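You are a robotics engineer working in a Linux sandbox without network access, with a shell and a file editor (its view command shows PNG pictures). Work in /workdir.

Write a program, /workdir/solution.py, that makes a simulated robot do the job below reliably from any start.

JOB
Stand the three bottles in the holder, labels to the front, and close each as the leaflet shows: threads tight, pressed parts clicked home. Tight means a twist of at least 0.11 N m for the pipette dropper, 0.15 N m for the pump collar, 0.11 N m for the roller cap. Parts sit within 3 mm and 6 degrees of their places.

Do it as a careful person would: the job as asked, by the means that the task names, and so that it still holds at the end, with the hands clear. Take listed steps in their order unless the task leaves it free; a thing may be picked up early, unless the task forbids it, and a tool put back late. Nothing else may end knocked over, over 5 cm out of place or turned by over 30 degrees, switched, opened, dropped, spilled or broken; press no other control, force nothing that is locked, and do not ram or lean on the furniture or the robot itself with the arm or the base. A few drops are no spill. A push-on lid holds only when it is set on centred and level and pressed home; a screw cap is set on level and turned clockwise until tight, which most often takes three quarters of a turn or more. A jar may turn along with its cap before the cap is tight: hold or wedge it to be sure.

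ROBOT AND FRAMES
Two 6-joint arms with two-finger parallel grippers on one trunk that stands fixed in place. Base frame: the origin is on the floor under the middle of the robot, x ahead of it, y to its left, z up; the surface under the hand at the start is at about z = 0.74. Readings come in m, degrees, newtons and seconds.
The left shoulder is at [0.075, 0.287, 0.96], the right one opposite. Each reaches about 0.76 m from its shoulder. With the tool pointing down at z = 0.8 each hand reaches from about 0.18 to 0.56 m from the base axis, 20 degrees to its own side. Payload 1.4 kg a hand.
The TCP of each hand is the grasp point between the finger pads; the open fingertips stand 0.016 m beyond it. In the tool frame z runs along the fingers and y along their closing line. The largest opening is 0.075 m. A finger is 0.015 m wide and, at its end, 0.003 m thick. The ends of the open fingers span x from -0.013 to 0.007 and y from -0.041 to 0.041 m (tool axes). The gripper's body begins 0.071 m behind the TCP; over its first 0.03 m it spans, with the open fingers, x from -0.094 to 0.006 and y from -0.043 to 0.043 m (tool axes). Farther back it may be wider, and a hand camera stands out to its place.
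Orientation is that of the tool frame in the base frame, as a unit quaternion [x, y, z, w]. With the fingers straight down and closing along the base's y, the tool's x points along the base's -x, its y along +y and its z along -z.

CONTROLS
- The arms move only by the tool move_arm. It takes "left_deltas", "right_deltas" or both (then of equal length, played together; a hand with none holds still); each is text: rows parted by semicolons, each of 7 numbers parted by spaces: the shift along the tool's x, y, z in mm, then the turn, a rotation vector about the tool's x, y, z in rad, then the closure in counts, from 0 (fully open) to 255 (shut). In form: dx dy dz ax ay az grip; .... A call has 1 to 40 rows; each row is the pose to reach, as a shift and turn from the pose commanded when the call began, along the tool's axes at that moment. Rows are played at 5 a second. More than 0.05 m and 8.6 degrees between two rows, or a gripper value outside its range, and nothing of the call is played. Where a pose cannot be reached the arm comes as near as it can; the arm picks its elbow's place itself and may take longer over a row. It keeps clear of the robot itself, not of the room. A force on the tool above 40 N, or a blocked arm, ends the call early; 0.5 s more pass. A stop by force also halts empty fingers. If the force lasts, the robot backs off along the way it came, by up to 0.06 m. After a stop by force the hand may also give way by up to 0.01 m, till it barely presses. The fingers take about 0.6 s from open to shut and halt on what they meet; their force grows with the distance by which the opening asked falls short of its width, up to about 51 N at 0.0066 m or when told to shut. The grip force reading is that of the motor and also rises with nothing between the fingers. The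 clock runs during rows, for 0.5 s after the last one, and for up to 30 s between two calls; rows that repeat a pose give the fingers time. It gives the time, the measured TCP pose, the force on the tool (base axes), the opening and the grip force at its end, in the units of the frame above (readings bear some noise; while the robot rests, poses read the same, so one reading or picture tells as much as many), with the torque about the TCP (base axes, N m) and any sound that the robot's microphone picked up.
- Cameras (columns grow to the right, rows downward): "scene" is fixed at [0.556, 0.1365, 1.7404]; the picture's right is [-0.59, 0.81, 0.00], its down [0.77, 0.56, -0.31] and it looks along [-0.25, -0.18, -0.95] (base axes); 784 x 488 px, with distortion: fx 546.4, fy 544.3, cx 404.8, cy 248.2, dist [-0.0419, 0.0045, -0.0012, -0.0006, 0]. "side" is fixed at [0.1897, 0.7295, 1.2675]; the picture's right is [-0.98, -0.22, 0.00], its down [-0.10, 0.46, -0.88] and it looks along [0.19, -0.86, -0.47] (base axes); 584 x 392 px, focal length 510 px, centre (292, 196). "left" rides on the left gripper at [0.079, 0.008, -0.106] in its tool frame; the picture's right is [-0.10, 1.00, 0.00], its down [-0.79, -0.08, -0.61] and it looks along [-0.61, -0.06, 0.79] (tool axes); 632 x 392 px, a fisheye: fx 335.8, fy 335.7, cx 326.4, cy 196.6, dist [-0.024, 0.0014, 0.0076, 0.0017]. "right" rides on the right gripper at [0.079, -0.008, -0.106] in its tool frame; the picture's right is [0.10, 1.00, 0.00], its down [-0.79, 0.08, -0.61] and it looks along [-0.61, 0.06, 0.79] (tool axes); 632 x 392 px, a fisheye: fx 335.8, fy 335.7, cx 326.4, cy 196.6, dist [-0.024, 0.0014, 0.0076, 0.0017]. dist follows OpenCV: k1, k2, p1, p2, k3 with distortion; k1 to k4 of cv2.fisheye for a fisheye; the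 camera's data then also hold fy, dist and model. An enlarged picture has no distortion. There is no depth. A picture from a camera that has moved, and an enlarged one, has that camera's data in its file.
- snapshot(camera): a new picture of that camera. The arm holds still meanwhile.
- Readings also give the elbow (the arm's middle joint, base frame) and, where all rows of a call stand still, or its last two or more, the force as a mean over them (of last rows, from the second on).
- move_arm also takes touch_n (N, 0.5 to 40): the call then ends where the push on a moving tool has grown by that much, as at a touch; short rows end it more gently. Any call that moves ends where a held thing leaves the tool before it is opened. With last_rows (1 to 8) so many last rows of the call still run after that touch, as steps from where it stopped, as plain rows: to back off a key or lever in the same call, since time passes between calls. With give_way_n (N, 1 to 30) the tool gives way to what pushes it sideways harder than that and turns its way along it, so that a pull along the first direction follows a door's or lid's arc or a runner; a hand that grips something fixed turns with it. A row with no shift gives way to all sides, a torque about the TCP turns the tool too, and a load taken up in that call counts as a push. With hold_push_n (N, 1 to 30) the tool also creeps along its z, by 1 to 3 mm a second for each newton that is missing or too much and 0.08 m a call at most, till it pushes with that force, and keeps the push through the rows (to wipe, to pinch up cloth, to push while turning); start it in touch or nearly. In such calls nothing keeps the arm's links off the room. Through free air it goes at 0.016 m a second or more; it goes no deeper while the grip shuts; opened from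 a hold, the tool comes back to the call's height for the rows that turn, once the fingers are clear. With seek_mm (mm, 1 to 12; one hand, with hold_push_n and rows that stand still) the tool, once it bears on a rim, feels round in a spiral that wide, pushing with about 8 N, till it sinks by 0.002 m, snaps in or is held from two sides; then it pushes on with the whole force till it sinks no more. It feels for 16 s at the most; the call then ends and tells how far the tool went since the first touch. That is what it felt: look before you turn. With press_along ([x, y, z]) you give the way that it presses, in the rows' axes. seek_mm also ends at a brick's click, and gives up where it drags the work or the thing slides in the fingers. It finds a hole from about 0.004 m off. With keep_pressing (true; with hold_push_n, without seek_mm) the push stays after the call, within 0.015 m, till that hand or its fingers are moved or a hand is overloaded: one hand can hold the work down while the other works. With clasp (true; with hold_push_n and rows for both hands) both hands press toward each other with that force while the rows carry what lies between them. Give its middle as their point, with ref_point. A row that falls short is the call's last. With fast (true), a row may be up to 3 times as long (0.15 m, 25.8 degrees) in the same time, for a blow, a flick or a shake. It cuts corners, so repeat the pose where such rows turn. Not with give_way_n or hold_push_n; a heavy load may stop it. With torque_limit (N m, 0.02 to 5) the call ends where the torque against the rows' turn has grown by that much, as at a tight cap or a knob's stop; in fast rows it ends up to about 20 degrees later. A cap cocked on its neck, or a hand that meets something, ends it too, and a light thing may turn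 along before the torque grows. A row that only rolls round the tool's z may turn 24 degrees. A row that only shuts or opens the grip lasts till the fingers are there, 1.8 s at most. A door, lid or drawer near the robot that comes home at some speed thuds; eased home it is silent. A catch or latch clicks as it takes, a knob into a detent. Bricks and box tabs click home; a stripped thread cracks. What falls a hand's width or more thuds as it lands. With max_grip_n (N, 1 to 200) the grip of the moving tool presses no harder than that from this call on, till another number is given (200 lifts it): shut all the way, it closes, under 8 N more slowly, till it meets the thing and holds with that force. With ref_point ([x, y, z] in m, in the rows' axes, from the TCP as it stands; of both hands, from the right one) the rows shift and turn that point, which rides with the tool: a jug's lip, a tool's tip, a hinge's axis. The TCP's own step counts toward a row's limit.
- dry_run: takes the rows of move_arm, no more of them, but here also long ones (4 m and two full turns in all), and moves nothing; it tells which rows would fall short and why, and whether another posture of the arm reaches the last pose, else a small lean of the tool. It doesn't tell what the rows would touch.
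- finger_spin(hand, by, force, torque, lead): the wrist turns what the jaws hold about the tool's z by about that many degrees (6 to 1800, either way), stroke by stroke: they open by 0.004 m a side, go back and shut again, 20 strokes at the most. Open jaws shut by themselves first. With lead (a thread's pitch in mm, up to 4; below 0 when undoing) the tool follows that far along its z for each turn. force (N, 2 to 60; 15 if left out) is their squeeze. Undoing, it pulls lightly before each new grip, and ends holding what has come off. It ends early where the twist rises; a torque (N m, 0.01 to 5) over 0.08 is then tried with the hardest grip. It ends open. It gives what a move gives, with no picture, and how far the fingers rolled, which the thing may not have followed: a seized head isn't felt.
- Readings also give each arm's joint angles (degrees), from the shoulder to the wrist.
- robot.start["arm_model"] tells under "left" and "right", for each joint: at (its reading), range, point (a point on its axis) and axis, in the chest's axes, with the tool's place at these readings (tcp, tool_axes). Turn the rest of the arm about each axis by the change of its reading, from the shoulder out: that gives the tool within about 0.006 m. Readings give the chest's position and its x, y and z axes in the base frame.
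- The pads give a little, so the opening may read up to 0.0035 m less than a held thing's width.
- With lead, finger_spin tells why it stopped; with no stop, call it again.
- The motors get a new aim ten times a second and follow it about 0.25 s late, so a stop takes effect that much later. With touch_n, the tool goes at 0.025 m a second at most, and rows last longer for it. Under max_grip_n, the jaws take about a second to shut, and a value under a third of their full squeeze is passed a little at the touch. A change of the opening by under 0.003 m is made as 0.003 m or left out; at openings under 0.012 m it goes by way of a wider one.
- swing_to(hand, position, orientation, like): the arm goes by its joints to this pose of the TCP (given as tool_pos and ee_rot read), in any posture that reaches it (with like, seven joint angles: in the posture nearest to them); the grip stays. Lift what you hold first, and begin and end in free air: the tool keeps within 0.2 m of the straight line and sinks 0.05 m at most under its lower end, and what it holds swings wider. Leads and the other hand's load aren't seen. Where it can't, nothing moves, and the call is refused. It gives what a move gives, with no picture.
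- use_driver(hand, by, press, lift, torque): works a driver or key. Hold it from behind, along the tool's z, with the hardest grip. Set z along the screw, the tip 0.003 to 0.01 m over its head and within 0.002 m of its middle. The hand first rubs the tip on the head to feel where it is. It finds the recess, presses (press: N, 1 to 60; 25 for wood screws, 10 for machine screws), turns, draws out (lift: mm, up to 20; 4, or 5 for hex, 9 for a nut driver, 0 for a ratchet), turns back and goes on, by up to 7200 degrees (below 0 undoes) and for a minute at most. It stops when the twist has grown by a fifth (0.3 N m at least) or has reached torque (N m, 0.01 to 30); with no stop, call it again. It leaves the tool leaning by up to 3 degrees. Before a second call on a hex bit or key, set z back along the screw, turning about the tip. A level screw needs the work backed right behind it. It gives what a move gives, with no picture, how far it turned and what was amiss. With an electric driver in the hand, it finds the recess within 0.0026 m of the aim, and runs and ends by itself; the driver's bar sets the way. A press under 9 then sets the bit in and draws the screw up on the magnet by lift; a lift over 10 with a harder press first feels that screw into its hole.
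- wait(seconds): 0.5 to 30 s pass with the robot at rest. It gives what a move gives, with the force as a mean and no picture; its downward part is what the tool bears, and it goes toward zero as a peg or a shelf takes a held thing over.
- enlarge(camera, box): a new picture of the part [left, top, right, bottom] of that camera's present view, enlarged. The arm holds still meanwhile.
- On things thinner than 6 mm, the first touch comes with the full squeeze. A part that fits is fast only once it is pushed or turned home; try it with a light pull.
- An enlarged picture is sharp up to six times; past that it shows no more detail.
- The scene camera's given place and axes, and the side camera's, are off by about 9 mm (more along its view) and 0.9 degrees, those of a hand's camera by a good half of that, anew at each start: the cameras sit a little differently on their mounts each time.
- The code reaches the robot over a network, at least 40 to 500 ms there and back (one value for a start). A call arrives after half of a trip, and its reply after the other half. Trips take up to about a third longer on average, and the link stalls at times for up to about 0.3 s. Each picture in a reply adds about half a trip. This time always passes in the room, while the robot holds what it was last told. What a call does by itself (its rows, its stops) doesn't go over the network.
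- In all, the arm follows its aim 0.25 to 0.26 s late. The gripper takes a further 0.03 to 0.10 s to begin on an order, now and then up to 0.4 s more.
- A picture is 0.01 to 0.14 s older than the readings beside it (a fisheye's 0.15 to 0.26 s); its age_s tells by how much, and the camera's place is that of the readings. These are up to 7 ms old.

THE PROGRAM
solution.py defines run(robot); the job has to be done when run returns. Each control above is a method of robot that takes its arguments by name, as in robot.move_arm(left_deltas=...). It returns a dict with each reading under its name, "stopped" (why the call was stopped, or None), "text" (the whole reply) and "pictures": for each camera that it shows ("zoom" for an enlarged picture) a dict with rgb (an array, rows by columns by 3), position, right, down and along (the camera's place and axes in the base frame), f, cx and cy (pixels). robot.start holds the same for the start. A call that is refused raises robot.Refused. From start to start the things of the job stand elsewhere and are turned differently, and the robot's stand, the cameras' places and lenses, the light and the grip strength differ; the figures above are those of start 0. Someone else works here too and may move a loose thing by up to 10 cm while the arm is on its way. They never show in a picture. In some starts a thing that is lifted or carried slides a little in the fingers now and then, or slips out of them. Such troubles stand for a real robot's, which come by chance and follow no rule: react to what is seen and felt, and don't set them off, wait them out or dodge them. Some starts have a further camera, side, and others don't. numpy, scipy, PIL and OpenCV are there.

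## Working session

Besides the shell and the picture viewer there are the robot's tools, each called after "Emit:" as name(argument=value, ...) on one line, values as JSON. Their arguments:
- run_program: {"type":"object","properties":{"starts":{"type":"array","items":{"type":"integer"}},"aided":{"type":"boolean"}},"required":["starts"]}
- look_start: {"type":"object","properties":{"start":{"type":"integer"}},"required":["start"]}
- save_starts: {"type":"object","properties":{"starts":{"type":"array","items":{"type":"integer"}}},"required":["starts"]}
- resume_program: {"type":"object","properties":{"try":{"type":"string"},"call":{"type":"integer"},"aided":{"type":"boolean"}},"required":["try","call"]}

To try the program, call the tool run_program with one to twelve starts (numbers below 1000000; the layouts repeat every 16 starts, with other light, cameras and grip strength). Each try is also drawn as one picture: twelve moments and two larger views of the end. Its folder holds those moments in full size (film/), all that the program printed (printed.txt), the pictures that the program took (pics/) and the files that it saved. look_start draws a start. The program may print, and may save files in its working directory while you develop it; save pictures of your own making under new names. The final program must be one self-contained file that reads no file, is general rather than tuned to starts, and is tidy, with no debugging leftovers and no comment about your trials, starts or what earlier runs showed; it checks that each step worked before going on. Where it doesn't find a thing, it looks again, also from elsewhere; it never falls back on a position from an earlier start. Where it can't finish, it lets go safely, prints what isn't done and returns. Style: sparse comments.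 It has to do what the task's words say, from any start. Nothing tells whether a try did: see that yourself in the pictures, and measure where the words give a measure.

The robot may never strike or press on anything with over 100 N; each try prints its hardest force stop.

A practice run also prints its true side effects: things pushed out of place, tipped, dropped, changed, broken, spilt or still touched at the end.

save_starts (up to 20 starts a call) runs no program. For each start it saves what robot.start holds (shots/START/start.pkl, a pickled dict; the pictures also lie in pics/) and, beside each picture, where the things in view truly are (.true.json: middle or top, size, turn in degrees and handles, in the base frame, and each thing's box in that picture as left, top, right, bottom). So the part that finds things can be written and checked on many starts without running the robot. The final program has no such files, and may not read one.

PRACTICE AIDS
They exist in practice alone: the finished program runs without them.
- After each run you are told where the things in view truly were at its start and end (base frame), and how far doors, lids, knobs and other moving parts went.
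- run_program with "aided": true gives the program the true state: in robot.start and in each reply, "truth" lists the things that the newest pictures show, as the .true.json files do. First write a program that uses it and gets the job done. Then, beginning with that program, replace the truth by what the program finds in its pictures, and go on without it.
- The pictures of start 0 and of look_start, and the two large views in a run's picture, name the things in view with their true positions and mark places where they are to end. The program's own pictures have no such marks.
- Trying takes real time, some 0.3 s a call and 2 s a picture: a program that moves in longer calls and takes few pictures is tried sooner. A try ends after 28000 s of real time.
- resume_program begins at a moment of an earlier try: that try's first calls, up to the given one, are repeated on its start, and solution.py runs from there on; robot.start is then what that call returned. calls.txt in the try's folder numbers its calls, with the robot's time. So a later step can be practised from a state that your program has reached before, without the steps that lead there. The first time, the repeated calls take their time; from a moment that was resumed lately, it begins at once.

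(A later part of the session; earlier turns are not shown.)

```bash
cd /workdir && cat src/j_hands.py src/k_job.py exp/dev.py exp/m3.py tools/mk.py tools/show.py tools/build.py
```

```text
# ---------------------------------------------------------------- handling

def check(cell, arm, part, span=1.0, *others):
    """Looks at a part that has to be there."""
    if not cell.look(arm, part.centre(), span * part.span, *others, part)[-1]:
        if part is not arm.held:
            part.lose()
        raise Failed("the %s isn't where it should be" % part.name)


def close_in(cell, grasp, slack=2.3):
    """Brings the open fingers round the part."""
    arm, part, hold = grasp.arm, grasp.part, grasp.hold
    for attempt in range(5):
        pad = apply(inv(grasp.tool()), grasp.pad())
        miss = apply(inv(arm.tool.pose()), grasp.pad()) - pad
        drop = (apply(arm.tool.pose(), pad) - grasp.pad())[2]
        dbg(' close in', miss, drop)  #D
        if norm(miss) > 8:
            arm.follow(arm.line(grasp.tool(), 10))
        elif max(abs(drop) / hold.play, np.abs(miss[:2]).max() / slack) < 1 + 0.2 * attempt:
            return
        arm.settle(arm.nudged(pad, grasp.pad(), [1, 3, 4]), True)
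        check(cell, arm, part)
    raise Failed("the fingers don't get round the %s" % part.name)


def grip(grasp):
    arm, hold = grasp.arm, grasp.hold
    arm.play([arm.q - arm.sag] * 3, [0] * 3, max_grip_n=hold.squeeze)
    dbg(' gripped', arm.width)  #D
    if abs(arm.width + 1 - hold.width) > 3.5:
        raise Failed("the fingers missed the %s" % grasp.part.name)


def let_go(arm, opening):
    arm.play([arm.q - arm.sag] * 3, [arm.opening, opening, opening])


def reach_for(cell, grasp):
    arm, part = grasp.arm, grasp.part
    cell.make_way(arm)
    for _ in range(3):
        before = part.centre()
        cell.travel(arm, cell.lifted(arm, arm.reach(grasp.tool()), part.top() + 16), grasp.hold.opening)
        check(cell, arm, part, 1.5)
        if norm(apply(inv(arm.tool.pose()) @ grasp.tool(), [0, 0, TIP])[1:2]) < 9 or norm(part.centre() - before) < 3:
            break
    close_in(cell, grasp)


def take_hold(cell, grasp):
    arm, part, height = grasp.arm, grasp.part, grasp.hold.height + 3 * (not grasp.hold.side)
    reach_for(cell, grasp)
    grip(grasp)
    part.attach(arm.tool)
    arm.grasp = grasp
    part.loosen(about(np.eye(4), [0, 0, height], doubt(1.0, 0.5, 1.5 + 2 * grasp.hold.side, 1.5)))
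    _, H, _ = cell.belief.relative(arm.tool, part)
    across = (part.local[:3, :3] @ adjoint(pose([0, 0, -height]))[:3] @ H)[1:2]
    cell.belief.assume(across, -apply(part.local, [0, 0, height])[1:2], [0.3])


def pick(cell, grasp):
    arm, part, lift = grasp.arm, grasp.part, lift_for(grasp.part)
    take_hold(cell, grasp)
    arm.follow(arm.line(raised(arm.tool.pose(), lift), 10))
    check(cell, arm, part)


def carry_to(cell, arm, T):
    """Takes the held part to a pose; it may slide on the way."""
    part = arm.held
    cell.travel(arm, arm.reach(T @ inv(part.local)))
    part.loosen(cell.slip(arm, part) / 60)
    check(cell, arm, part)


def line_up(cell, arm, seat, turn):
    """Holds the part over its seat so that the shoulder alone can swing it in."""
    part, side = arm.held, arm.grasp.hold.side
    gap = max(11, seat.clear - seat.entry + 6)
    meeting = arm.reach(seat.pose(seat.entry, turn) @ inv(part.local))
    hover = meeting - SHOULDER_ONLY * gap / norm((part.place() - arm.chain.base)[:2])
    arm.follow(arm.line(arm.tool_at(hover), 8))
    for attempt in range(6):
        low = seat.offset(part)[2] < seat.entry + gap - 6
        if attempt or low:
            q = arm.nudged(apply(part.local, [0, 0, seat.lip]), seat.mouth(), [1, 2, 3, 4] if side else [1, 3, 4])
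            q[1] = q[1] + hover[1] - meeting[1] if low or side else arm.q[1]
            arm.settle(q, bool(low or side))
        if not look_at_mouth(cell, arm, seat):
            raise Failed("the %s can't be seen over its seat" % part.name)
        lip = apply(part.local, [0, 0, seat.lip])
        miss = apply(arm.tool_at(arm.nudged(lip, seat.mouth(), [1])), lip) - seat.mouth()
        dbg(' line up', miss, 'gap', seat.offset(part)[2] - seat.entry, 'tilt', rotvec(inv(seat.pose(0, turn)) @ part.pose()) / DEG, TRUTH(part.name), TRUTH(seat.base.name))  #D
        if norm(miss) < seat.play * (1 + 0.2 * attempt):
            break


def look_at_mouth(cell, arm, seat):
    part = arm.held
    return cell.look(arm, (seat.mouth() + part.centre()) / 2, 1.3 * part.span, seat.base, part)[-1]


def swing_in(arm, seat, depth):
    """Lowers the part by the shoulder while friction holds the other joints."""
    held = arm.q - arm.sag
    lip = apply(arm.held.local, [0, 0, seat.lip])
    fall = arm.nudged(lip, seat.mouth() - depth * UP, [1])[1] - arm.q[1]
    rows = 4 + int(abs(fall) / (0.8 * DEG))
    arm.play([held + SHOULDER_ONLY * x for x in np.linspace(LEAD[1], LEAD[1] + 0.2 * DEG + fall, rows)])
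    dbg(' swung in', seat.offset(arm.held), 'entry', seat.entry, arm.force, 'lag', (arm.aim - arm.q) / DEG)  #D


def choose_turn(cell, arm, seat):
    turns = seat_turns(seat, arm.grasp.hold)
    costs, rises = seating_costs(arm, cell.room(arm.held), seat, arm.grasp.hold, arm.held.local, turns)
    if not np.isfinite(costs.min()):
        raise Failed("the %s can't go to its seat the way it is held" % arm.held.name)
    if seat.offset(arm.held)[2] < 150 and norm(seat.offset(arm.held)[:2]) < 30:
        costs += np.abs(wrap(turns - bearing((inv(seat.pose()) @ arm.held.pose())[:3, 0])))
    dbg(' turn', turns[costs.argmin()] / DEG, 'cost', costs.min(), 'rise', rises[costs.argmin()])  #D
    return turns[costs.argmin()], rises[costs.argmin()]


def set_in(cell, arm, seat):
    """Gets the held part into its seat. Where it lands on the rim, that tells how far off it is."""
    part = arm.held
    carry_to(cell, arm, seat.pose(seat.clear + 22, choose_turn(cell, arm, seat)[0]))
    if not cell.look(arm, seat.mouth(), 170, cell.holder, *[seat.base] * (seat.base is not cell.holder))[-1]:
        raise Failed("the %s isn't where it was" % seat.base.name)
    MARK('over ' + part.name)  #D
    cell.clicked = False
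    for _ in range(5):
        turn, rise = choose_turn(cell, arm, seat)
        line_up(cell, arm, seat, turn)
        swing_in(arm, seat, min(7, seat.entry - rise + 1))
        look_at_mouth(cell, arm, seat)
        dbg(' seen', seat.offset(part), TRUTH(part.name), TRUTH(seat.base.name))  #D
        if seat.offset(part)[2] < seat.entry - 2.8:
            return sink(arm, seat, turn, max(rise, seat.rest))
        seat.assume_height(part, seat.entry - 0.3, 0.5)
        dbg(' resting', seat.offset(part), 'size %.2f%%' % (100 * part.size.share))  #D
    raise Failed("the %s doesn't go in" % part.name)


def sink(arm, seat, turn, rise):
    """Lowers the part along the seat's axis, a stretch at a time, until it is near a height."""
    part = arm.held
    while seat.offset(part)[2] > rise + 7:
        before = seat.offset(part)[2]
        goal = max(rise + 3, before - 20)
        arm.follow(arm.line(seat.pose(goal, turn) @ inv(part.local), 5))
        dbg(' sink', seat.offset(part), arm.force)  #D
        if seat.offset(part)[2] > (before + goal) / 2 + 1:
            raise Failed("the %s sticks on its way in" % part.name)
    bear_down(arm, seat.offset(part)[2] - rise, 3.5 * (rise <= seat.rest), 2)
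    dbg(' down', seat.offset(part), arm.force, TRUTH(part.name), TRUTH(seat.base.name))  #D


def bear_down(arm, way, force, rows):
    """Goes straight down by some way and then pushes."""
    path = arm.line(raised(arm.tool.pose(), -max(way, 0.1)), 5)
    goal = path[-1]
    aims = arm.led(path) if way > 4 or not force else []
    arm.play(aims + [goal - arm.sag + arm.load(goal, [0, 0, -force])] * rows)
    return goal


def press(cell, arm, seat):
    """Pushes the held part harder and harder until there is a click."""
    goal = bear_down(arm, seat.offset(arm.held)[2], 8, 2)
    for force in range(12, 43, 5):
        if cell.clicked:
            break
        arm.play([goal - arm.sag + arm.load(goal, [0, 0, -force])] * 2)
        dbg(' press', force, arm.force, arm.tool.place() - arm.tool_at(goal)[:3, 3], cell.clicked)  #D
    arm.play([(arm.aim + goal) / 2, goal - arm.sag])
    arm.held.fastened = cell.clicked


def release(cell, arm, parent):
    grasp, part = arm.grasp, arm.held
    part.attach(parent)
    arm.grasp = None
    let_go(arm, grasp.hold.opening)
    return part


def withdraw(cell, arm, part):
    arm.follow(arm.steps(arm.q, cell.lifted(arm, arm.q, part.top() + 10), 10))
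    if in_sight(arm, part):
        check(cell, arm, part, 1.3, *[part.parent] * isinstance(part.parent, Thing))
    dbg(' left', part.name, part.local[:3, 3], rotvec(part.local) / DEG, TRUTH(part.name))  #D


def in_sight(arm, part):
    x, y, z = apply(inv(arm.camera.pose()), part.centre())
    return abs(y) < 0.62 * z and abs(x) < 1.2 * z


def leave_in(cell, arm, seat):
    side = arm.grasp.hold.side
    part = release(cell, arm, seat.base)
    if side:
        part.put(seat.base, seat.local @ pose([0, 0, seat.rest], rot_z(bearing(part.local[:3, 0]))), doubt(0.7, 2.5, 1.5, 2))
    part.loosen(doubt(0.5, 1.0, 1.0, 1.0))
    withdraw(cell, arm, part)
    if part.name in BOTTLES and abs(seat.offset(part)[2]) < 3:
        seat.assume_height(part, 0, 0.1)


def put_down(cell, arm, T):
    """Puts the held part down at a pose on a tray or the table."""
    part = arm.held
    carry_to(cell, arm, raised(T, 25))
    T = raised(T, (TRAY_FLOOR if cell.in_tray(T[:3, 3]) else TABLE) - apply(T, part.hull)[:, 2].min())
    arm.follow(arm.line(raised(T, 6) @ inv(part.local), 8))
    bear_down(arm, part.place()[2] - T[2, 3] + 1, 3, 3)
    release(cell, arm, cell.belief.room)
    part.loosen(cell.slip(arm, part) / 4)
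    withdraw(cell, arm, part)


def turn_by(arm, part, angle):
    """Turns the gripped closure clockwise along its thread with a light push, and reads the twist that this takes."""
    start, axis = arm.tool.pose(), part.place()
    angles = np.linspace(0, angle, int(abs(angle) / (13 * DEG)) + 2)[1:]
    path = [arm.reach(raised(turned(start, -a * UP, axis), -a * THREAD)) for a in angles]
    aims = [aim + arm.load(q, [0, 0, -3]) for aim, q in zip(arm.led(path), path)]
    arm.play(aims + aims[-1:], fast=True)
    dbg('  turn %.0f' % (rotvec(arm.tool.pose() @ inv(start))[2] / DEG), 'dz %.1f' % (arm.tool.place()[2] - start[2, 3]), arm.force, arm.torque, arm.width, TRUTH(part.name))  #D
    return arm.torque[2]


def screw(cell, part, seat):
    """Screws a closure down stroke by stroke. The grip is so light that it slips before the thread can strip."""
    grasp, sweep = plan_strokes(cell, part, np.pi)
    arm, tight = grasp.arm, SCREWED[part.name]
    reach_for(cell, grasp)
    free, bias = np.inf, np.zeros(6)
    for _ in range(int(7 * np.pi / sweep)):
        grip(grasp)
        pieces = 1 if seat.offset(part)[2] > 1.3 + sweep * THREAD else int(sweep / (55 * DEG)) + 1
        for piece in range(pieces):
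            torque = turn_by(arm, part, sweep / pieces)
            free, done = min(free, torque), sweep * (piece + 1) / pieces
            if torque - free > 0.09:
                break
        for _ in range(5):
            if 0.09 < torque - free < tight:
                torque = turn_by(arm, part, 4 * DEG)
        let_go(arm, grasp.hold.opening)
        part.local = raised(part.local, -min(done * THREAD, max(0, seat.offset(part)[2])))
        part.loosen(doubt(0.3, 0.7, 0.7, 0))
        if torque - free >= tight:
            part.fastened = True
            break
        path = [arm.reach(grasp.tool(-a)) for a in np.linspace(done, 0, int(done / (20 * DEG)) + 2)[1:]]
        arm.play([aim + bias for aim in arm.led(path + path[-1:])], fast=True)
        bias -= 0.7 * (arm.q - path[-1])
        check(cell, arm, part, 1.3, part.parent)
        dbg(' height', seat.offset(part), TRUTH(part.name))  #D
        close_in(cell, grasp, 4.0)
    withdraw(cell, arm, part)
# ---------------------------------------------------------------- the job

def advance(cell, part):
    """Does the next step that the part needs; true once it is home."""
    seat = cell.seats[part.name]
    for thing in (cell.holder, seat.base, part):
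        find(cell, thing)
    if len(part.faces) > 1 and stands(part.pose()):
        find_label(cell, part)
    if not seat.has(part):
        grasp, spot = plan_leg(cell, part)
        pick(cell, grasp)
        MARK('held ' + grasp.part.name)  #D
        if spot is not None:
            put_down(cell, grasp.arm, spot)
            return False
        set_in(cell, grasp.arm, seat)
        if part.name in PRESSED and not grasp.hold.side:
            press(cell, grasp.arm, seat)
        leave_in(cell, grasp.arm, seat)
    elif part.name in SCREWED:
        screw(cell, part, seat)
    else:
        grasp, _ = plan_strokes(cell, part, 0)
        cell.clicked = False
        take_hold(cell, grasp)
        if part.name in PRESSED:
            press(cell, grasp.arm, seat)
        else:
            bear_down(grasp.arm, seat.offset(part)[2], 6, 3)
        leave_in(cell, grasp.arm, seat)
    return is_home(cell, part)


def is_home(cell, part):
    seat = cell.seats[part.name]
    needs_fastening = part.name in PRESSED or part.name in SCREWED
    return part.known and seat.has(part) and seat.offset(part)[2] < 2.5 and (part.fastened or not needs_fastening)


def recover(cell):
    """After a step that failed: puts down what a hand still holds, opens it and draws it up."""
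    cell.call("wait", seconds=0.5)
    for arm in cell.arms:
        part = arm.held
        if part and abs(arm.width + 1 - arm.grasp.hold.width) < 5:
            seat = cell.seats[part.name]
            if norm(seat.offset(part)[:2]) < 4 and seat.offset(part)[2] < seat.entry - 2.8:
                leave_in(cell, arm, seat)
            else:
                put_down(cell, arm, safe_spot(cell, arm))
        elif part:
            arm.grasp = None
            part.lose()
        if arm.opening < arm.width + 1:
            let_go(arm, min(WIDEST, max(arm.width + 13, 30)))
        arm.follow(arm.steps(arm.q, cell.lifted(arm, arm.q, TABLE + 140), 12))


def safe_spot(cell, arm):
    part, hold = arm.held, arm.grasp.hold
    room, options = cell.room(part), []
    for spot in cell.spots(part, False) + [np.r_[part.centre()[:2] - [90, 0], TABLE]]:
        for turn in SPINS[free_turns(room, part, hold, spot)][::2]:
            T = rested(part, hold, spot, turn)
            options.append((posture_cost(arm, room, T @ inv(part.local), hold.opening, 25), T))
    if not options:
        raise Failed("there is no room to put the %s down" % part.name)
    return min(options, key=lambda option: option[0])[1]


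def mount(cell, part):
    failures = 0
    for _ in range(16):
        try:
            if advance(cell, part):
                return True
        except Lost as trouble:
            print(trouble)
            return False
        except Failed as trouble:
            dbg('TROUBLE', trouble)  #D
            failures += 1
            for _ in range(3):
                with suppress(Failed):
                    recover(cell)
                    break
            if failures > 6:
                print(trouble)
                break
    return False


def run(robot):
    cell = Cell(robot)
    survey(cell)
    for name in (*BOTTLES, *CLOSURES):
        mount(cell, cell.things[name])
    for arm in cell.arms:
        cell.park(arm)
import base64, zlib, traceback
NAMES={'capping holder':'holder','dropper show bottle':'brown bottle','spray show bottle':'green bottle','roller show bottle':'blue bottle','spray pump':'pump','neck wiper':'wiper','pipette dropper':'dropper','pump collar':'collar','spray button':'button','spray cover':'cover','roller ball':'ball','roller cap':'cap','closure tray':'rack','show bottle tray':'white tray'}
DBG['truth']={}
def TRUTH(n):
    t=DBG['truth'].get(n)
    return '' if t is None else '<%s %s y%d t%d>'%(n[:6],np.round(np.r_[t['centre'][:2],t['foot_top_z']]*1000).astype(int),t['yaw'],t['tilt'])
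def truepose(t):
    n=NAMES[t['name']];c=np.array(t['centre'])*1000;R=rot_z(t['yaw']*DEG)
    if n=='holder': return pose([*c[:2],740],R)@pose([0,2,0])
    if n=='rack': return pose([*c[:2],744],R)@pose([0,72,0])
    if n=='white tray': return pose([*c[:2],744],R)
    if n=='dropper' and t['tilt']>30: return pose(c,rot_z((t['yaw']-90)*DEG)@rot([0,t['tilt']*DEG,0]))@pose([0,0,-49.5])
    return pose([*c[:2],808 if n=='pump' else 744],R)
def from_truth(cell):
    for n,t in DBG['truth'].items():
        th=cell.things[n];th.known=True;th.put(cell.belief.room,truepose(t),doubt(1.5,.1,.1,.7) if n!='dropper' else doubt(2,2,3,0))
SKIP=('belief','cell','robot','solid','skin','hull','at','things','arms','frames','seats','holder')
def _enc(cell,v):
    if isinstance(v,(Frame,Size)): return('@f',cell.belief.frames.index(v))
    if isinstance(v,Arm): return('@a',cell.arms.index(v))
    if isinstance(v,Grasp): return('#g',cell.arms.index(v.arm),v.part.name,HOLDS[v.part.name].index(v.hold),v.spin,v.lean)
    return v
def _dec(cell,v):
    if isinstance(v,tuple) and len(v)==2 and isinstance(v[0],str) and v[0][0]=='@': return (cell.belief.frames if v[0]=='@f' else cell.arms)[v[1]]
    if isinstance(v,tuple) and len(v)==6 and v[0]=='#g': return Grasp(cell.arms[v[1]],cell.things[v[2]],HOLDS[v[2]][v[3]],v[4],v[5])
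    return v
def state(cell):
    def d(o):
        o=dict(vars(o))
        if 'chain' in o: o['chain']=vars(o['chain'])
        if 'lens' in o: o['lens']={k:v for k,v in o['lens'].items() if k!='rgb'}
        return {k:_enc(cell,v) for k,v in o.items() if k not in SKIP}
    return dict(objs=[d(o) for o in[cell]+cell.arms+cell.belief.frames],cov=cell.belief.cov)
def restore(cell,S):
    fr=cell.belief.frames
    if len(S['objs'])<len(fr)+3:
        k=fr.index(cell.things['white tray']);new=fr[k:k+4];del fr[k:k+4];fr+=new;at=0
        for f in fr: n=f.at.stop-f.at.start;f.at=slice(at,at+n);at+=n
        cell.belief.cov[-14:]=cell.belief.cov[:,-14:]=0;cell.belief.cov[-1,-1]=cell.belief.cov[-8,-8]=4e-4
    for o,d in zip([cell]+cell.arms+cell.belief.frames,S['objs']):
        for k,v in d.items():
            if k=='chain': c=Chain.__new__(Chain);vars(c).update(v);v=c
            if k=='lens': v=dict(v,rgb=np.zeros((392,632,3),np.uint8))
            if k!='held': setattr(o,k,_dec(cell,v))
    n=len(S['cov']);cell.belief.cov[:n,:n]=S['cov']
def MARK(tag):
    dbg('=====',tag,'t=%.0f'%DBG.get('clock',0),'real %.0f'%(time.time()-DBG['t0']));dump('mark',(tag,zlib.compress(pickle.dumps(state(DBG['cell'])))))
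_call=Cell.call
def _logged(self,name,**k):
    DBG['calls']+=1;r=_call(self,name,**k);DBG['cell']=self
    if r.get('clock') is not None: DBG['clock']=r['clock']
    for t in r.get('truth') or[]:
        if t['name'] in NAMES: DBG['truth'][NAMES[t['name']]]=t
    extra=[l for l in r['text'].split('\n') if l and not l.startswith(('clock','left_','right_','chest','left joints','right joints','truth'))]
    if name not in('enlarge','snapshot') and(extra or r['stopped']): dbg('  TEXT',str(extra)[:400])
    return r
Cell.call=_logged
def _flush():
    if DBG.get('pic') is not None:
        P=DBG['pic'];P['fits']=[(_name(s),T,g,[(_name(b),B) for b,B in bl]) for s,T,g,bl in DBG['draw']];dump('pic',P)
    DBG['pic']=None;DBG['draw']=[]
def _name(s):
    return('F',s.width/1.02,s.margin) if isinstance(s,Fingers) else([n for n in SHAPES if SHAPES[n] is s]+['?'])[0]
_view=as_view
def as_view(p):
    v=_view(p);_flush();DBG['npic']+=1;cv2.imwrite('p%03d.jpg'%DBG['npic'],np.asarray(p['rgb'])[:,:,::-1],[1,97,cv2.IMWRITE_JPEG_SAMPLING_FACTOR,cv2.IMWRITE_JPEG_SAMPLING_FACTOR_444])
    DBG['pic']=dict({k:v for k,v in p.items() if k!='rgb'},n=DBG['npic'],at=DBG['calls'],truth=dict(DBG['truth']),state=zlib.compress(pickle.dumps(state(DBG['cell']))) if DBG.get('keep') else None);dbg(' pic',DBG['npic'],'f %d'%p['f'])
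    return v
def begin(robot):
    DBG['t0']=time.time()
    for t in robot.start.get('truth') or[]:
        if t['name'] in NAMES: DBG['truth'][NAMES[t['name']]]=t
    if RESUME:
        calls,start,S=pickle.loads(base64.b64decode(RESUME));now=robot.start
        class R:
            def __getattr__(s,k): return start if k=='start' else getattr(robot,k)
        cell=Cell(R());cell.robot=robot;restore(cell,pickle.loads(zlib.decompress(S)));DBG['calls']=0;DBG['base']=calls;dump('start',start)
    else:
        cell=Cell(robot);dump('start',{k:({c:dict(p,rgb=p['rgb'][:1,:1]) for c,p in v.items()} if k=='pictures' else v) for k,v in robot.start.items()})
    DBG['cell']=cell
    return cell
def steps(cell,*todo):
    for tag,f in todo:
        MARK(tag)
        try: f()
        except Exception as e:
            dbg('FAILED',traceback.format_exc()[-700:]);print('FAILED',tag,repr(e));break
    MARK('end');_flush()
def run(robot):
    c=begin(robot);DBG['keep']=KEEP
    todo=[('survey',lambda:survey(c))]*(not RESUME)
    todo+=[(n,lambda n=n:dbg('MOUNTED',n,mount(c,c.things[n]))) for n in (*BOTTLES,*CLOSURES) if (ONLY is None or n in ONLY) and not is_home(c,c.things[n])]
    steps(c,*todo,('park',lambda:[c.park(a) for a in c.arms]))
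KEEP=True
ONLY=None
import sys,glob,base64
sys.path.insert(0,'/workdir')
from tools.lib import *
# mk.py main.py [run tag]  -> dev solution.py (optionally resumed from a mark)
main=sys.argv[1];res=''
if len(sys.argv)>2:
    L=load(sys.argv[2]);st=[x for k,c,x in L if k=='start'][0];c,x=[(c,x) for k,c,x in L if k=='mark' and x[0]==sys.argv[3]][-1]
    res=base64.b64encode(pickle.dumps((c,st,x[1]))).decode();n=len(open(rd(sys.argv[2])+'/calls.txt').read().strip().split('\n'));last=max(c for k,c,x in L)
    print('resume',rd(sys.argv[2]),'call',n-last+c)
txt='\n\n'.join(open(f).read() for f in sorted(glob.glob('/workdir/src/*.py'))+['/workdir/exp/dev.py',main])+'\nRESUME=%r\n'%res
compile(txt,'solution.py','exec');open('/workdir/solution.py','w').write(txt)
import sys; sys.path.insert(0,'/workdir')
from tools.lib import *
src('a','b','c','d','e',g=globals())
a=sys.argv[2:];plain='plain' in a;ns=[]
for x in a:
    if x[0].isdigit(): r=[int(y) for y in x.split('-')];ns+=list(range(r[0],r[-1]+1))
c=min(len(ns),4 if len(ns)<=12 else 6)
show(globals(),sys.argv[1],ns,cols=c,w=min(632,1600//c if len(ns)<=12 else 1920//c),plain=plain)
import sys,re
# build.py [final] files...  -> solution.py
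a=sys.argv[1:]
final=a[0]=='final'
if final: a=a[1:]
txt='\n\n'.join(open(f).read() for f in a)
if final:
    txt='\n'.join(l for l in txt.split('\n') if not l.rstrip().endswith('#D'))
    txt=re.sub(r'\n{4,}','\n\n\n',txt)
open('/workdir/solution.py','w').write(txt)
compile(txt,'solution.py','exec')
```

```bash
cd /workdir && ls runs && grep -E "=====|TROUBLE|MOUNTED" runs/018_start13/log.txt | head -60; cat tools/lib.py | head -60
```

```text
002_start3
003_start0
004_start1
005_start0
005_start13
006_start1
006_start13
006_start6
007_start17
007_start22
008_start22
009_start13
010_start13
011_start13
012_start13
013_start13
014_start13
016_start15
017_start0
017_start20
017_start23
017_start26
017_start28
017_start3
017_start5
017_start8
017_start9
018_start13
018_start6
[0] ===== survey t=0 real 0
[40] ===== brown bottle t=95 real 210
[51] ===== held brown bottle t=120 real 252
[54] ===== over brown bottle t=125 real 264
[67] MOUNTED brown bottle True
[67] ===== green bottle t=144 real 305
[75] ===== held green bottle t=158 real 330
[78] ===== over green bottle t=163 real 344
[89] MOUNTED green bottle True
[89] ===== blue bottle t=178 real 384
[97] ===== held blue bottle t=192 real 415
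[100] ===== over blue bottle t=198 real 430
[114] MOUNTED blue bottle True
[114] ===== wiper t=224 real 498
[123] ===== held wiper t=246 real 534
[126] ===== over wiper t=249 real 547
[144] MOUNTED wiper True
[144] ===== dropper t=275 real 607
[152] ===== held dropper t=292 real 647
[155] ===== over dropper t=299 real 667
[201] MOUNTED dropper True
[201] ===== pump t=390 real 894
[212] ===== held pump t=418 real 941
[215] ===== over pump t=422 real 953
[226] MOUNTED pump True
[226] ===== collar t=437 real 987
[234] ===== held collar t=452 real 1013
[237] ===== over collar t=456 real 1026
[274] TROUBLE the collar isn't where it should be
[315] TROUBLE no arm can take the collar to its place
[318] TROUBLE no arm can take the collar to its place
[321] TROUBLE no arm can take the collar to its place
[324] TROUBLE no arm can take the collar to its place
[327] TROUBLE no arm can take the collar to its place
[330] TROUBLE no arm can take the collar to its place
[333] MOUNTED collar False
[333] ===== button t=668 real 1535
[347] ===== held button t=700 real 1584
[350] TROUBLE the green bottle isn't where it was
[369] ===== held button t=735 real 1648
[372] TROUBLE the green bottle isn't where it was
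[391] ===== held button t=770 real 1716
[394] TROUBLE the green bottle isn't where it was
[413] ===== held button t=804 real 1777
[416] TROUBLE the green bottle isn't where it was
[435] ===== held button t=838 real 1841
[438] TROUBLE the green bottle isn't where it was
[457] ===== held button t=873 real 1905
[460] TROUBLE the green bottle isn't where it was
[479] ===== held button t=907 real 1970
[482] TROUBLE the green bottle isn't where it was
[493] MOUNTED button False
[493] ===== cover t=929 real 2012
[504] ===== held cover t=953 real 2057
[507] ===== over cover t=958 real 2072
[531] TROUBLE the cover isn't where it should be
[691] MOUNTED cover False
[691] ===== ball t=1336 real 2945
[702] ===== held ball t=1369 real 2989
[705] ===== over ball t=1373 real 3001
import pickle,glob,sys,cv2,numpy as np
np.set_printoptions(precision=2,suppress=True,linewidth=200)
def rd(r):
    r=str(r)
    if '/' in r: return r
    a=r.split('.')
    return sorted(glob.glob('/workdir/runs/%03d_start%s'%(int(a[0]),a[1] if len(a)>1 else '*')))[0]
def load(r):
    o=[]
    with open(rd(r)+'/log.pkl','rb') as f:
        while 1:
            try:o.append(pickle.load(f))
            except EOFError:break
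    return o
class Pic(dict):
    def __missing__(s,k):
        if k=='rgb': return cv2.imread(glob.glob(s['dir']+'/p%03d.*'%s['n'])[0])[:,:,::-1].copy()
        raise KeyError(k)
def pics(r): return [Pic(x,dir=rd(r),call=c) for k,c,x in load(r) if k=='pic']
def sheet(ims,cols,name,w=520,h=None,rgb=True):
    h=h or w;o=[]
    for i in ims:
        i=np.ascontiguousarray(i[:,:,::-1] if rgb else i);k=min(w/i.shape[1],h/i.shape[0])
        i=cv2.resize(i,(int(i.shape[1]*k),int(i.shape[0]*k)),interpolation=cv2.INTER_AREA if k<1 else cv2.INTER_CUBIC)
        c=np.zeros((h,w,3),np.uint8);c[:i.shape[0],:i.shape[1]]=i;o.append(c)
    while len(o)%cols: o.append(o[0]*0)
    cv2.imwrite('/workdir/v/'+name,np.vstack([np.hstack(o[i:i+cols]) for i in range(0,len(o),cols)]))
def src(*names,g=None):
    for n in names:
        f=glob.glob('/workdir/src/%s_*.py'%n)[0]
        exec(compile(open(f).read(),f,'exec'),g)
def draw(v,items,k=1,blockers=(),crop=None):
    im=np.clip(v.rgb,0,255).astype(np.uint8)
    im=cv2.resize(im,None,fx=k,fy=k,interpolation=cv2.INTER_CUBIC);allp=[]
    for s,T in items:
        P,t=v.visible_edges(s,T,[b for b in list(items)+list(blockers) if b[1] is not T])
        if len(P)==0: continue
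        Q,uv,n=v.outline(P,t,T);off,cl=v.nearest_edges(uv,n,2.0)
        for u,o,c in zip((uv+.5)*k-.5,off,cl):
            cv2.circle(im,(int(round(u[0])),int(round(u[1]))),1,(0,255,0) if c>.5 and abs(o)<.8 else (255,0,0),-1);allp.append(u)
    if crop is not None and allp:
        a=np.maximum(np.min(allp,0)-crop,0).astype(int);b=(np.max(allp,0)+crop).astype(int);im=im[a[1]:b[1],a[0]:b[0]]
    return im
def fitdims(G,make,x0,sig,obs,prior,rounds=3,reach=(4,3,2),gap=5,verbose=True):
    """obs: list of [view,T,mean,blockers]; refines dims and poses together (Schur complement)."""
    from scipy.spatial import cKDTree
    x=np.array(x0,float);x0=x.copy();sig=np.array(sig,float)
    for it in range(rounds*3):
        r=reach[min(it//3,len(reach)-1)];H=np.diag(1/sig**2);b=H@(x0-x);S=make(x);keep=[];res=[]
        Sd=[make(x+0.05*np.eye(len(x))[j]) for j in range(len(x))]
        for o in obs:
            v,T,mean,bl=o[:4];pr=o[4] if len(o)>4 else prior
            P,t=v.visible_edges(S,T,bl,gap)
            if len(P)<8: continue
            Q,uv,n=v.outline(P,t,T);off,cl=v.nearest_edges(uv,n,r)
            g=np.c_[n,-(n*Q[:,:2]).sum(1)/Q[:,2]]*v.f/Q[:,2:]@T[:3,:3];J=np.c_[g,np.cross(P,g)];D=[]
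            for s in Sd:
                P2,t2=s.edges(G['inv'](T)[:3,3],gap*np.linalg.norm(T[:3,3])/v.f);d,i=cKDTree(np.c_[P2,t2*3]).query(np.c_[P,t*3])
                e=P2[i]-P;tm=G['unit'](t+t2[i]);e-=tm*(e*tm).sum(1)[:,None];e[np.linalg.norm(e,axis=1)>.12]=0
                D.append((e*g).sum(1)/.05)
```

```bash
cd /workdir && awk '/===== collar/{f=1} f{print} /TROUBLE/{if(f){n++; if(n>1) exit}}' runs/018_start13/log.txt | cut -c1-220 | head -120
```

```text
[226] ===== collar t=437 real 987
[226] PLAN direct collar 1.136 here 0.747 there 0.173
[226] PLAN collar 1.136 right h 4.500 lean 22.000 spin 10.000 via None
[228]  pic 93 f 1127
[228]   fit collar  sup 0.75 weak 0.63 n 384 surprise 1.1 [ 0.42  0.08  0.19 -0.29 -0.26  0.1 ] size 1.3%
[228]  close in [ 7.52  0.78 23.79] 24.876
[230]   settle True [-0.03 -0.02 -0.01 -0.02 -0.13 -0.1 ]
[231]  pic 94 f 1573
[231]   fit collar  sup 0.80 weak 0.62 n 570 surprise 1.6 [-1.05  0.6   0.5  -0.09  0.12  0.09] size 1.3%
[231]  close in [ 0.87  1.5  -0.91] -0.513
[232]  gripped 25.400
[234]  pic 95 f 1549
[234]   fit collar  sup 0.74 weak 0.45 n 516 surprise 1.0 [-0.11 -0.33  0.18 -0.1   0.    0.  ] size 1.1%
[234] ===== held collar t=452 real 1013
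[234]  turn 80.000 cost 0.455 rise 0.000
[236]  pic 96 f 1551
[236]   fit collar  sup 0.75 weak 0.56 n 518 surprise 0.2 [-0.09 -0.01  0.08 -0.01  0.   -0.  ] size 1.2%
[237]  pic 97 f 555
[237]   fit holder  sup 0.88 weak 0.67 n 351 surprise 1.5 [ 0.31  1.47 -0.57  0.29  0.11 -0.01] size -0.5%
[237]   fit green bottle  sup 0.79 weak 0.65 n 179 surprise 1.3 [-0.08  0.01  0.14 -0.01 -0.14 -0.12] size 0.3%
[237] ===== over collar t=456 real 1026
[237]  turn 80.000 cost 0.485 rise 0.000
[239]  pic 98 f 1203
[239]   fit green bottle SLIP sup 0.80 weak 0.37 n 179 surprise 1.8 [ 3.1   1.37  2.17 -0.7  -0.84 -0.41] size 0.3%
[239]   fit collar  sup 0.74 weak 0.55 n 400 surprise 0.2 [-0.   -0.02  0.   -0.01 -0.    0.  ] size 1.2%
[239]  line up [-0.95 -1.22  0.  ] gap 22.262 tilt [-0.04 -3.91  0.37] <collar [424 -54 851 868] y-40 t4> <green  [419 -58 754 828] y-33 t0>
[240]   settle False [ 0.17 -0.01  0.07  0.12 -0.1  -0.14]
[241]  pic 99 f 1197
[241]   fit green bottle  sup 0.78 weak 0.71 n 175 surprise 2.9 [-1.18 -0.85 -1.19 -0.11  0.44  0.  ] size 0.3%
[241]   fit collar  sup 0.75 weak 0.57 n 396 surprise 0.5 [ 0.   -0.03 -0.04 -0.01  0.01  0.  ] size 1.2%
[241]  line up [ 0.15 -0.1   0.  ] gap 23.249 tilt [-0.45 -4.33  0.52] <collar [425 -54 851 868] y-40 t4> <green  [419 -58 754 828] y-33 t0>
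[242]  swung in [-0.41  0.88  9.  ] entry 11 [-7.6 -4.8  1.7] lag [-0.09  2.02  0.    0.05 -0.04  0.17]
[243]  pic 100 f 1186
[243]   fit green bottle SLIP sup 0.82 weak 0.74 n 234 surprise 2.4 [-0.8  -2.68 -4.97 -1.24  0.2   0.19] size 0.3%
[243]   fit collar SLIP sup 0.57 weak 0.31 n 367 surprise 1.0 [ 1.88  0.57 -1.46  0.21  3.97 -0.15] size 1.2%
[243]  seen [0.25 2.94 9.45] <collar [419 -58 825 840] y-44 t0> <green  [419 -58 754 828] y-35 t0>
[243]  resting [ 0.32  2.04 10.21] size 0.77%
[243]  turn 80.000 cost 0.304 rise 0.000
[245]   settle True [ 0.1   0.24  0.19  0.73  0.2  -0.05]
[246]  pic 101 f 1224
[246]   fit green bottle SLIP sup 0.48 weak 0.14 n 361 surprise 6.1 [ 1.04  2.03 15.08  1.24 -0.99 -3.05] size 0.4%
[246]   fit collar SLIP sup 0.63 weak 0.40 n 407 surprise 0.9 [-3.04 -0.56  1.29  0.03 -0.41  0.05] size 0.7%
[246]  line up [-2.67 -2.87  0.  ] gap 6.015 tilt [ 0.47 -1.45  3.31] <collar [418 -58 845 860] y-45 t1> <green  [419 -58 773 849] y-36 t1>
[247]   settle True [ 0.06  0.28 -0.05  0.39 -0.25 -0.21]
[248]  pic 102 f 1180
[248]   NOT SEEN green bottle SLIP sup 0.41 weak 0.16 n 205 surprise 4.3 [ 4.05  3.68 -2.58 -2.69 -1.11 -0.14] size 0.4%
[248]   fit collar  sup 0.65 weak 0.43 n 399 surprise 2.1 [-0.13 -0.01  0.    0.04  0.4   0.  ] size 0.7%
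[248]  line up [-1.01 -1.39  0.  ] gap 22.052 tilt [ 0.1  -3.71  3.27] <collar [422 -55 859 876] y-45 t3> <green  [424 -54 788 864] y-36 t3>
[249]   settle False [ 0.07  0.01  0.07  0.08 -0.06 -0.15]
[250]  pic 103 f 1180
[250]   NOT SEEN green bottle  sup 0.35 weak 0.16 n 192 surprise 3.3 [-1.87 -4.44 -1.11 -0.65 -0.09 -0.08] size 0.4%
[250]   fit collar  sup 0.65 weak 0.44 n 400 surprise 1.2 [-0.04  0.   -0.    0.03  0.18  0.  ] size 0.7%
[250]  line up [-0.58 -0.4   0.  ] gap 21.951 tilt [ 0.27 -3.82  3.38] <collar [423 -54 860 876] y-45 t3> <green  [425 -53 788 864] y-36 t3>
[251]   settle False [ 0.11 -0.04  0.04  0.13 -0.09 -0.18]
[252]  pic 104 f 1188
[252]   NOT SEEN green bottle  sup 0.36 weak 0.15 n 192 surprise 3.5 [-2.33 -4.96 -1.19 -1.15 -0.08 -0.15] size 0.4%
[252]   fit collar  sup 0.64 weak 0.42 n 401 surprise 0.7 [-0.02  0.01  0.01  0.    0.1   0.  ] size 0.7%
[252]  line up [-0.98 -0.34  0.  ] gap 21.937 tilt [ 0.32 -3.73  3.4 ] <collar [422 -54 860 876] y-45 t3> <green  [424 -53 788 864] y-36 t3>
[253]   settle False [ 0.07  0.   -0.    0.23 -0.   -0.11]
[254]  pic 105 f 1188
[254]   NOT SEEN green bottle  sup 0.35 weak 0.15 n 194 surprise 3.3 [-2.33 -5.06 -1.25 -1.07 -0.04 -0.09] size 0.4%
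[254]   fit collar  sup 0.65 weak 0.44 n 400 surprise 0.6 [-0.02  0.02  0.01  0.01  0.07  0.  ] size 0.7%
[254]  line up [-0.98 -0.43  0.  ] gap 21.782 tilt [ 0.34 -3.66  3.39] <collar [422 -54 859 876] y-45 t3> <green  [424 -53 788 864] y-36 t3>
[255]   settle False [ 0.05 -0.04  0.04  0.15  0.13 -0.1 ]
[256]  pic 106 f 1181
[256]   NOT SEEN green bottle SLIP sup 0.41 weak 0.14 n 193 surprise 2.5 [-2.84  0.44  2.26  3.06 -0.04 -0.57] size 0.4%
[256]   fit collar  sup 0.65 weak 0.42 n 399 surprise 0.4 [-0.01  0.01  0.02 -0.    0.05  0.  ] size 0.7%
[256]  line up [-1.06 -0.14 -0.  ] gap 21.883 tilt [ 0.48 -3.69  3.43] <collar [422 -54 860 876] y-45 t3> <green  [424 -53 788 864] y-36 t3>
[257]  swung in [ 0.12  3.19 18.51] entry 11 [-7.8 -5.2  7. ] lag [-0.02  3.22  0.07  0.22 -0.14  0.17]
[258]  pic 107 f 1171
[258]   fit green bottle SLIP sup 0.86 weak 0.77 n 270 surprise 4.2 [-1.48  5.95 10.11  0.14  1.3   0.28] size 0.4%
[258]   fit collar  sup 0.60 weak 0.50 n 343 surprise 1.3 [-0.    0.01  0.01 -0.04  0.15 -0.  ] size 0.7%
[258]  seen [ 0.07 -2.21  8.28] <collar [421 -54 847 862] y-46 t0> <green  [421 -54 776 850] y-36 t0>
[258]  resting [ 0.2  -3.42  9.26] size 0.17%
[258]  turn 80.000 cost 0.844 rise 0.000
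[260]  pic 108 f 1180
[260]   fit green bottle SLIP sup 0.50 weak 0.06 n 332 surprise 5.8 [ 0.46  7.63 12.5   1.67 -0.21 -1.59] size 0.6%
[260]   fit collar SLIP sup 0.66 weak 0.47 n 395 surprise 0.4 [-0.31  0.07 -0.02  0.33  1.89 -0.13] size 0.2%
[260]  line up [-3.31 -3.56  0.  ] gap 10.454 tilt [-0.3   0.76  1.35] <collar [424 -52 868 883] y-49 t1> <green  [424 -52 797 871] y-39 t1>
[261]   settle True [-0.    0.09  0.03  0.19 -0.23 -0.17]
[262]  pic 109 f 1171
[262]   NOT SEEN green bottle SLIP sup 0.43 weak 0.12 n 167 surprise 2.7 [-0.68 -0.69  2.08  1.62 -0.81 -1.97] size 0.6%
[262]   fit collar  sup 0.64 weak 0.42 n 399 surprise 0.2 [-0.02 -0.01  0.   -0.02 -0.    0.01] size 0.2%
[262]  line up [ 1.05  0.16 -0.  ] gap 24.512 tilt [-0.4  -2.32  1.47] <collar [429 -48 881 896] y-49 t2> <green  [430 -47 809 885] y-39 t2>
[263]   settle False [ 0.08  0.   -0.01 -0.13 -0.12 -0.16]
[264]  pic 110 f 1177
[264]   NOT SEEN green bottle SLIP sup 0.43 weak 0.07 n 164 surprise 2.7 [-1.53 -0.44  1.72  1.51 -0.63 -1.99] size 0.6%
[264]   fit collar  sup 0.64 weak 0.40 n 399 surprise 0.2 [ 0.   -0.01 -0.02 -0.02  0.    0.  ] size 0.2%
[264]  line up [ 0.78  0.6  -0.  ] gap 24.365 tilt [-0.19 -2.36  1.57] <collar [428 -48 880 896] y-49 t2> <green  [429 -47 809 884] y-39 t2>
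[265]   settle False [ 0.09  0.   -0.06 -0.17  0.03 -0.14]
[266]  pic 111 f 1171
[266]   NOT SEEN green bottle SLIP sup 0.36 weak 0.15 n 188 surprise 4.3 [-1.93  0.46 -8.88  1.1  -0.71 -2.4 ] size 0.6%
[266]   fit collar  sup 0.64 weak 0.42 n 399 surprise 0.2 [-0.01 -0.01  0.01 -0.02 -0.01  0.  ] size 0.2%
[266]  line up [ 0.64  1.02 -0.  ] gap 24.500 tilt [-0.06 -2.42  1.64] <collar [427 -48 880 896] y-49 t2> <green  [429 -47 809 884] y-39 t2>
[267]   settle False [ 0.07  0.01 -0.02 -0.06 -0.07 -0.16]
[268]  pic 112 f 1172
[268]   NOT SEEN green bottle  sup 0.37 weak 0.13 n 182 surprise 5.6 [-2.7  -4.74  1.75 -1.02  0.15 -0.8 ] size 0.6%
[268]   fit collar  sup 0.65 weak 0.44 n 398 surprise 0.3 [-0.01  0.02  0.03 -0.01 -0.01  0.  ] size 0.2%
[268]  line up [0.28 0.63 0.  ] gap 24.289 tilt [-0.1  -2.23  1.6 ] <collar [427 -49 880 895] y-49 t2> <green  [428 -48 808 884] y-39 t2>
[269]  swung in [-1.75 -0.78  2.73] entry 11 [-3.8 -2.7  1.2] lag [-0.09  1.33 -0.41  0.2  -0.04  0.17]
[270]  pic 113 f 1154
[270]   fit green bottle SLIP sup 0.81 weak 0.70 n 208 surprise 2.6 [-2.91  0.35 -5.29 -0.21  1.13 -1.18] size 0.6%
[270]   fit collar  sup 0.75 weak 0.51 n 318 surprise 0.5 [ 0.01 -0.02 -0.   -0.06 -0.    0.  ] size 0.2%
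[270]  seen [ 0.18 -1.89  7.74] <collar [421 -53 847 863] y-49 t3> <green  [419 -54 776 851] y-39 t3>
[271]  down [-0.63 -1.59  7.87] [0.  0.2 2.5] <collar [421 -53 847 863] y-49 t3> <green  [420 -54 776 851] y-39 t3>
[274]  pic 114 f 1235
[274]   NOT SEEN green bottle SLIP sup 0.12 weak 0.05 n 265 surprise 3.0 [ 5.27 -0.28 -3.29  1.34 -3.09  0.03] size 0.6%
[274]   NOT SEEN collar  sup 0.16 weak 0.03 n 341 surprise 1.8 [-0.84  2.15 -0.8   0.29  0.41  0.16] size 0.2%
[274] TROUBLE the collar isn't where it should be
[278] LOOK right [418.24 -54.6  740.  ] 0 ['collar']
[280]  pic 115 f 544
[280]   fit holder SLIP sup 0.66 weak 0.24 n 345 surprise 2.1 [-5.07 -8.74 -1.11 -0.48  0.12 -0.39] size -0.4%
[280]   NOT SEEN rack
[280]   fit white tray SLIP sup 0.96 weak 0.80 n 123 surprise 3.3 [-3.95  4.24 -1.18  0.8   0.01 -0.31] size -0.6%
[280]   fit grey tray  sup 0.95 weak 0.79 n 57 surprise 0.6 [ 0.12  0.89 -0.14  0.04 -0.01 -0.15] size -2.9%
[280] LOOK right [418.24 -54.6  740.  ] 0.900 ['collar']
[282]  pic 116 f 551
[282]   fit holder  sup 0.80 weak 0.51 n 293 surprise 2.4 [ 3.86  2.87 -0.44  0.37 -0.64  0.5 ] size -0.4%
[282]   NOT SEEN rack
[282]   fit white tray SLIP sup 0.89 weak 0.66 n 141 surprise 2.7 [ 1.72  0.91  1.12  0.17 -0.43 -0.03] size -0.7%
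```

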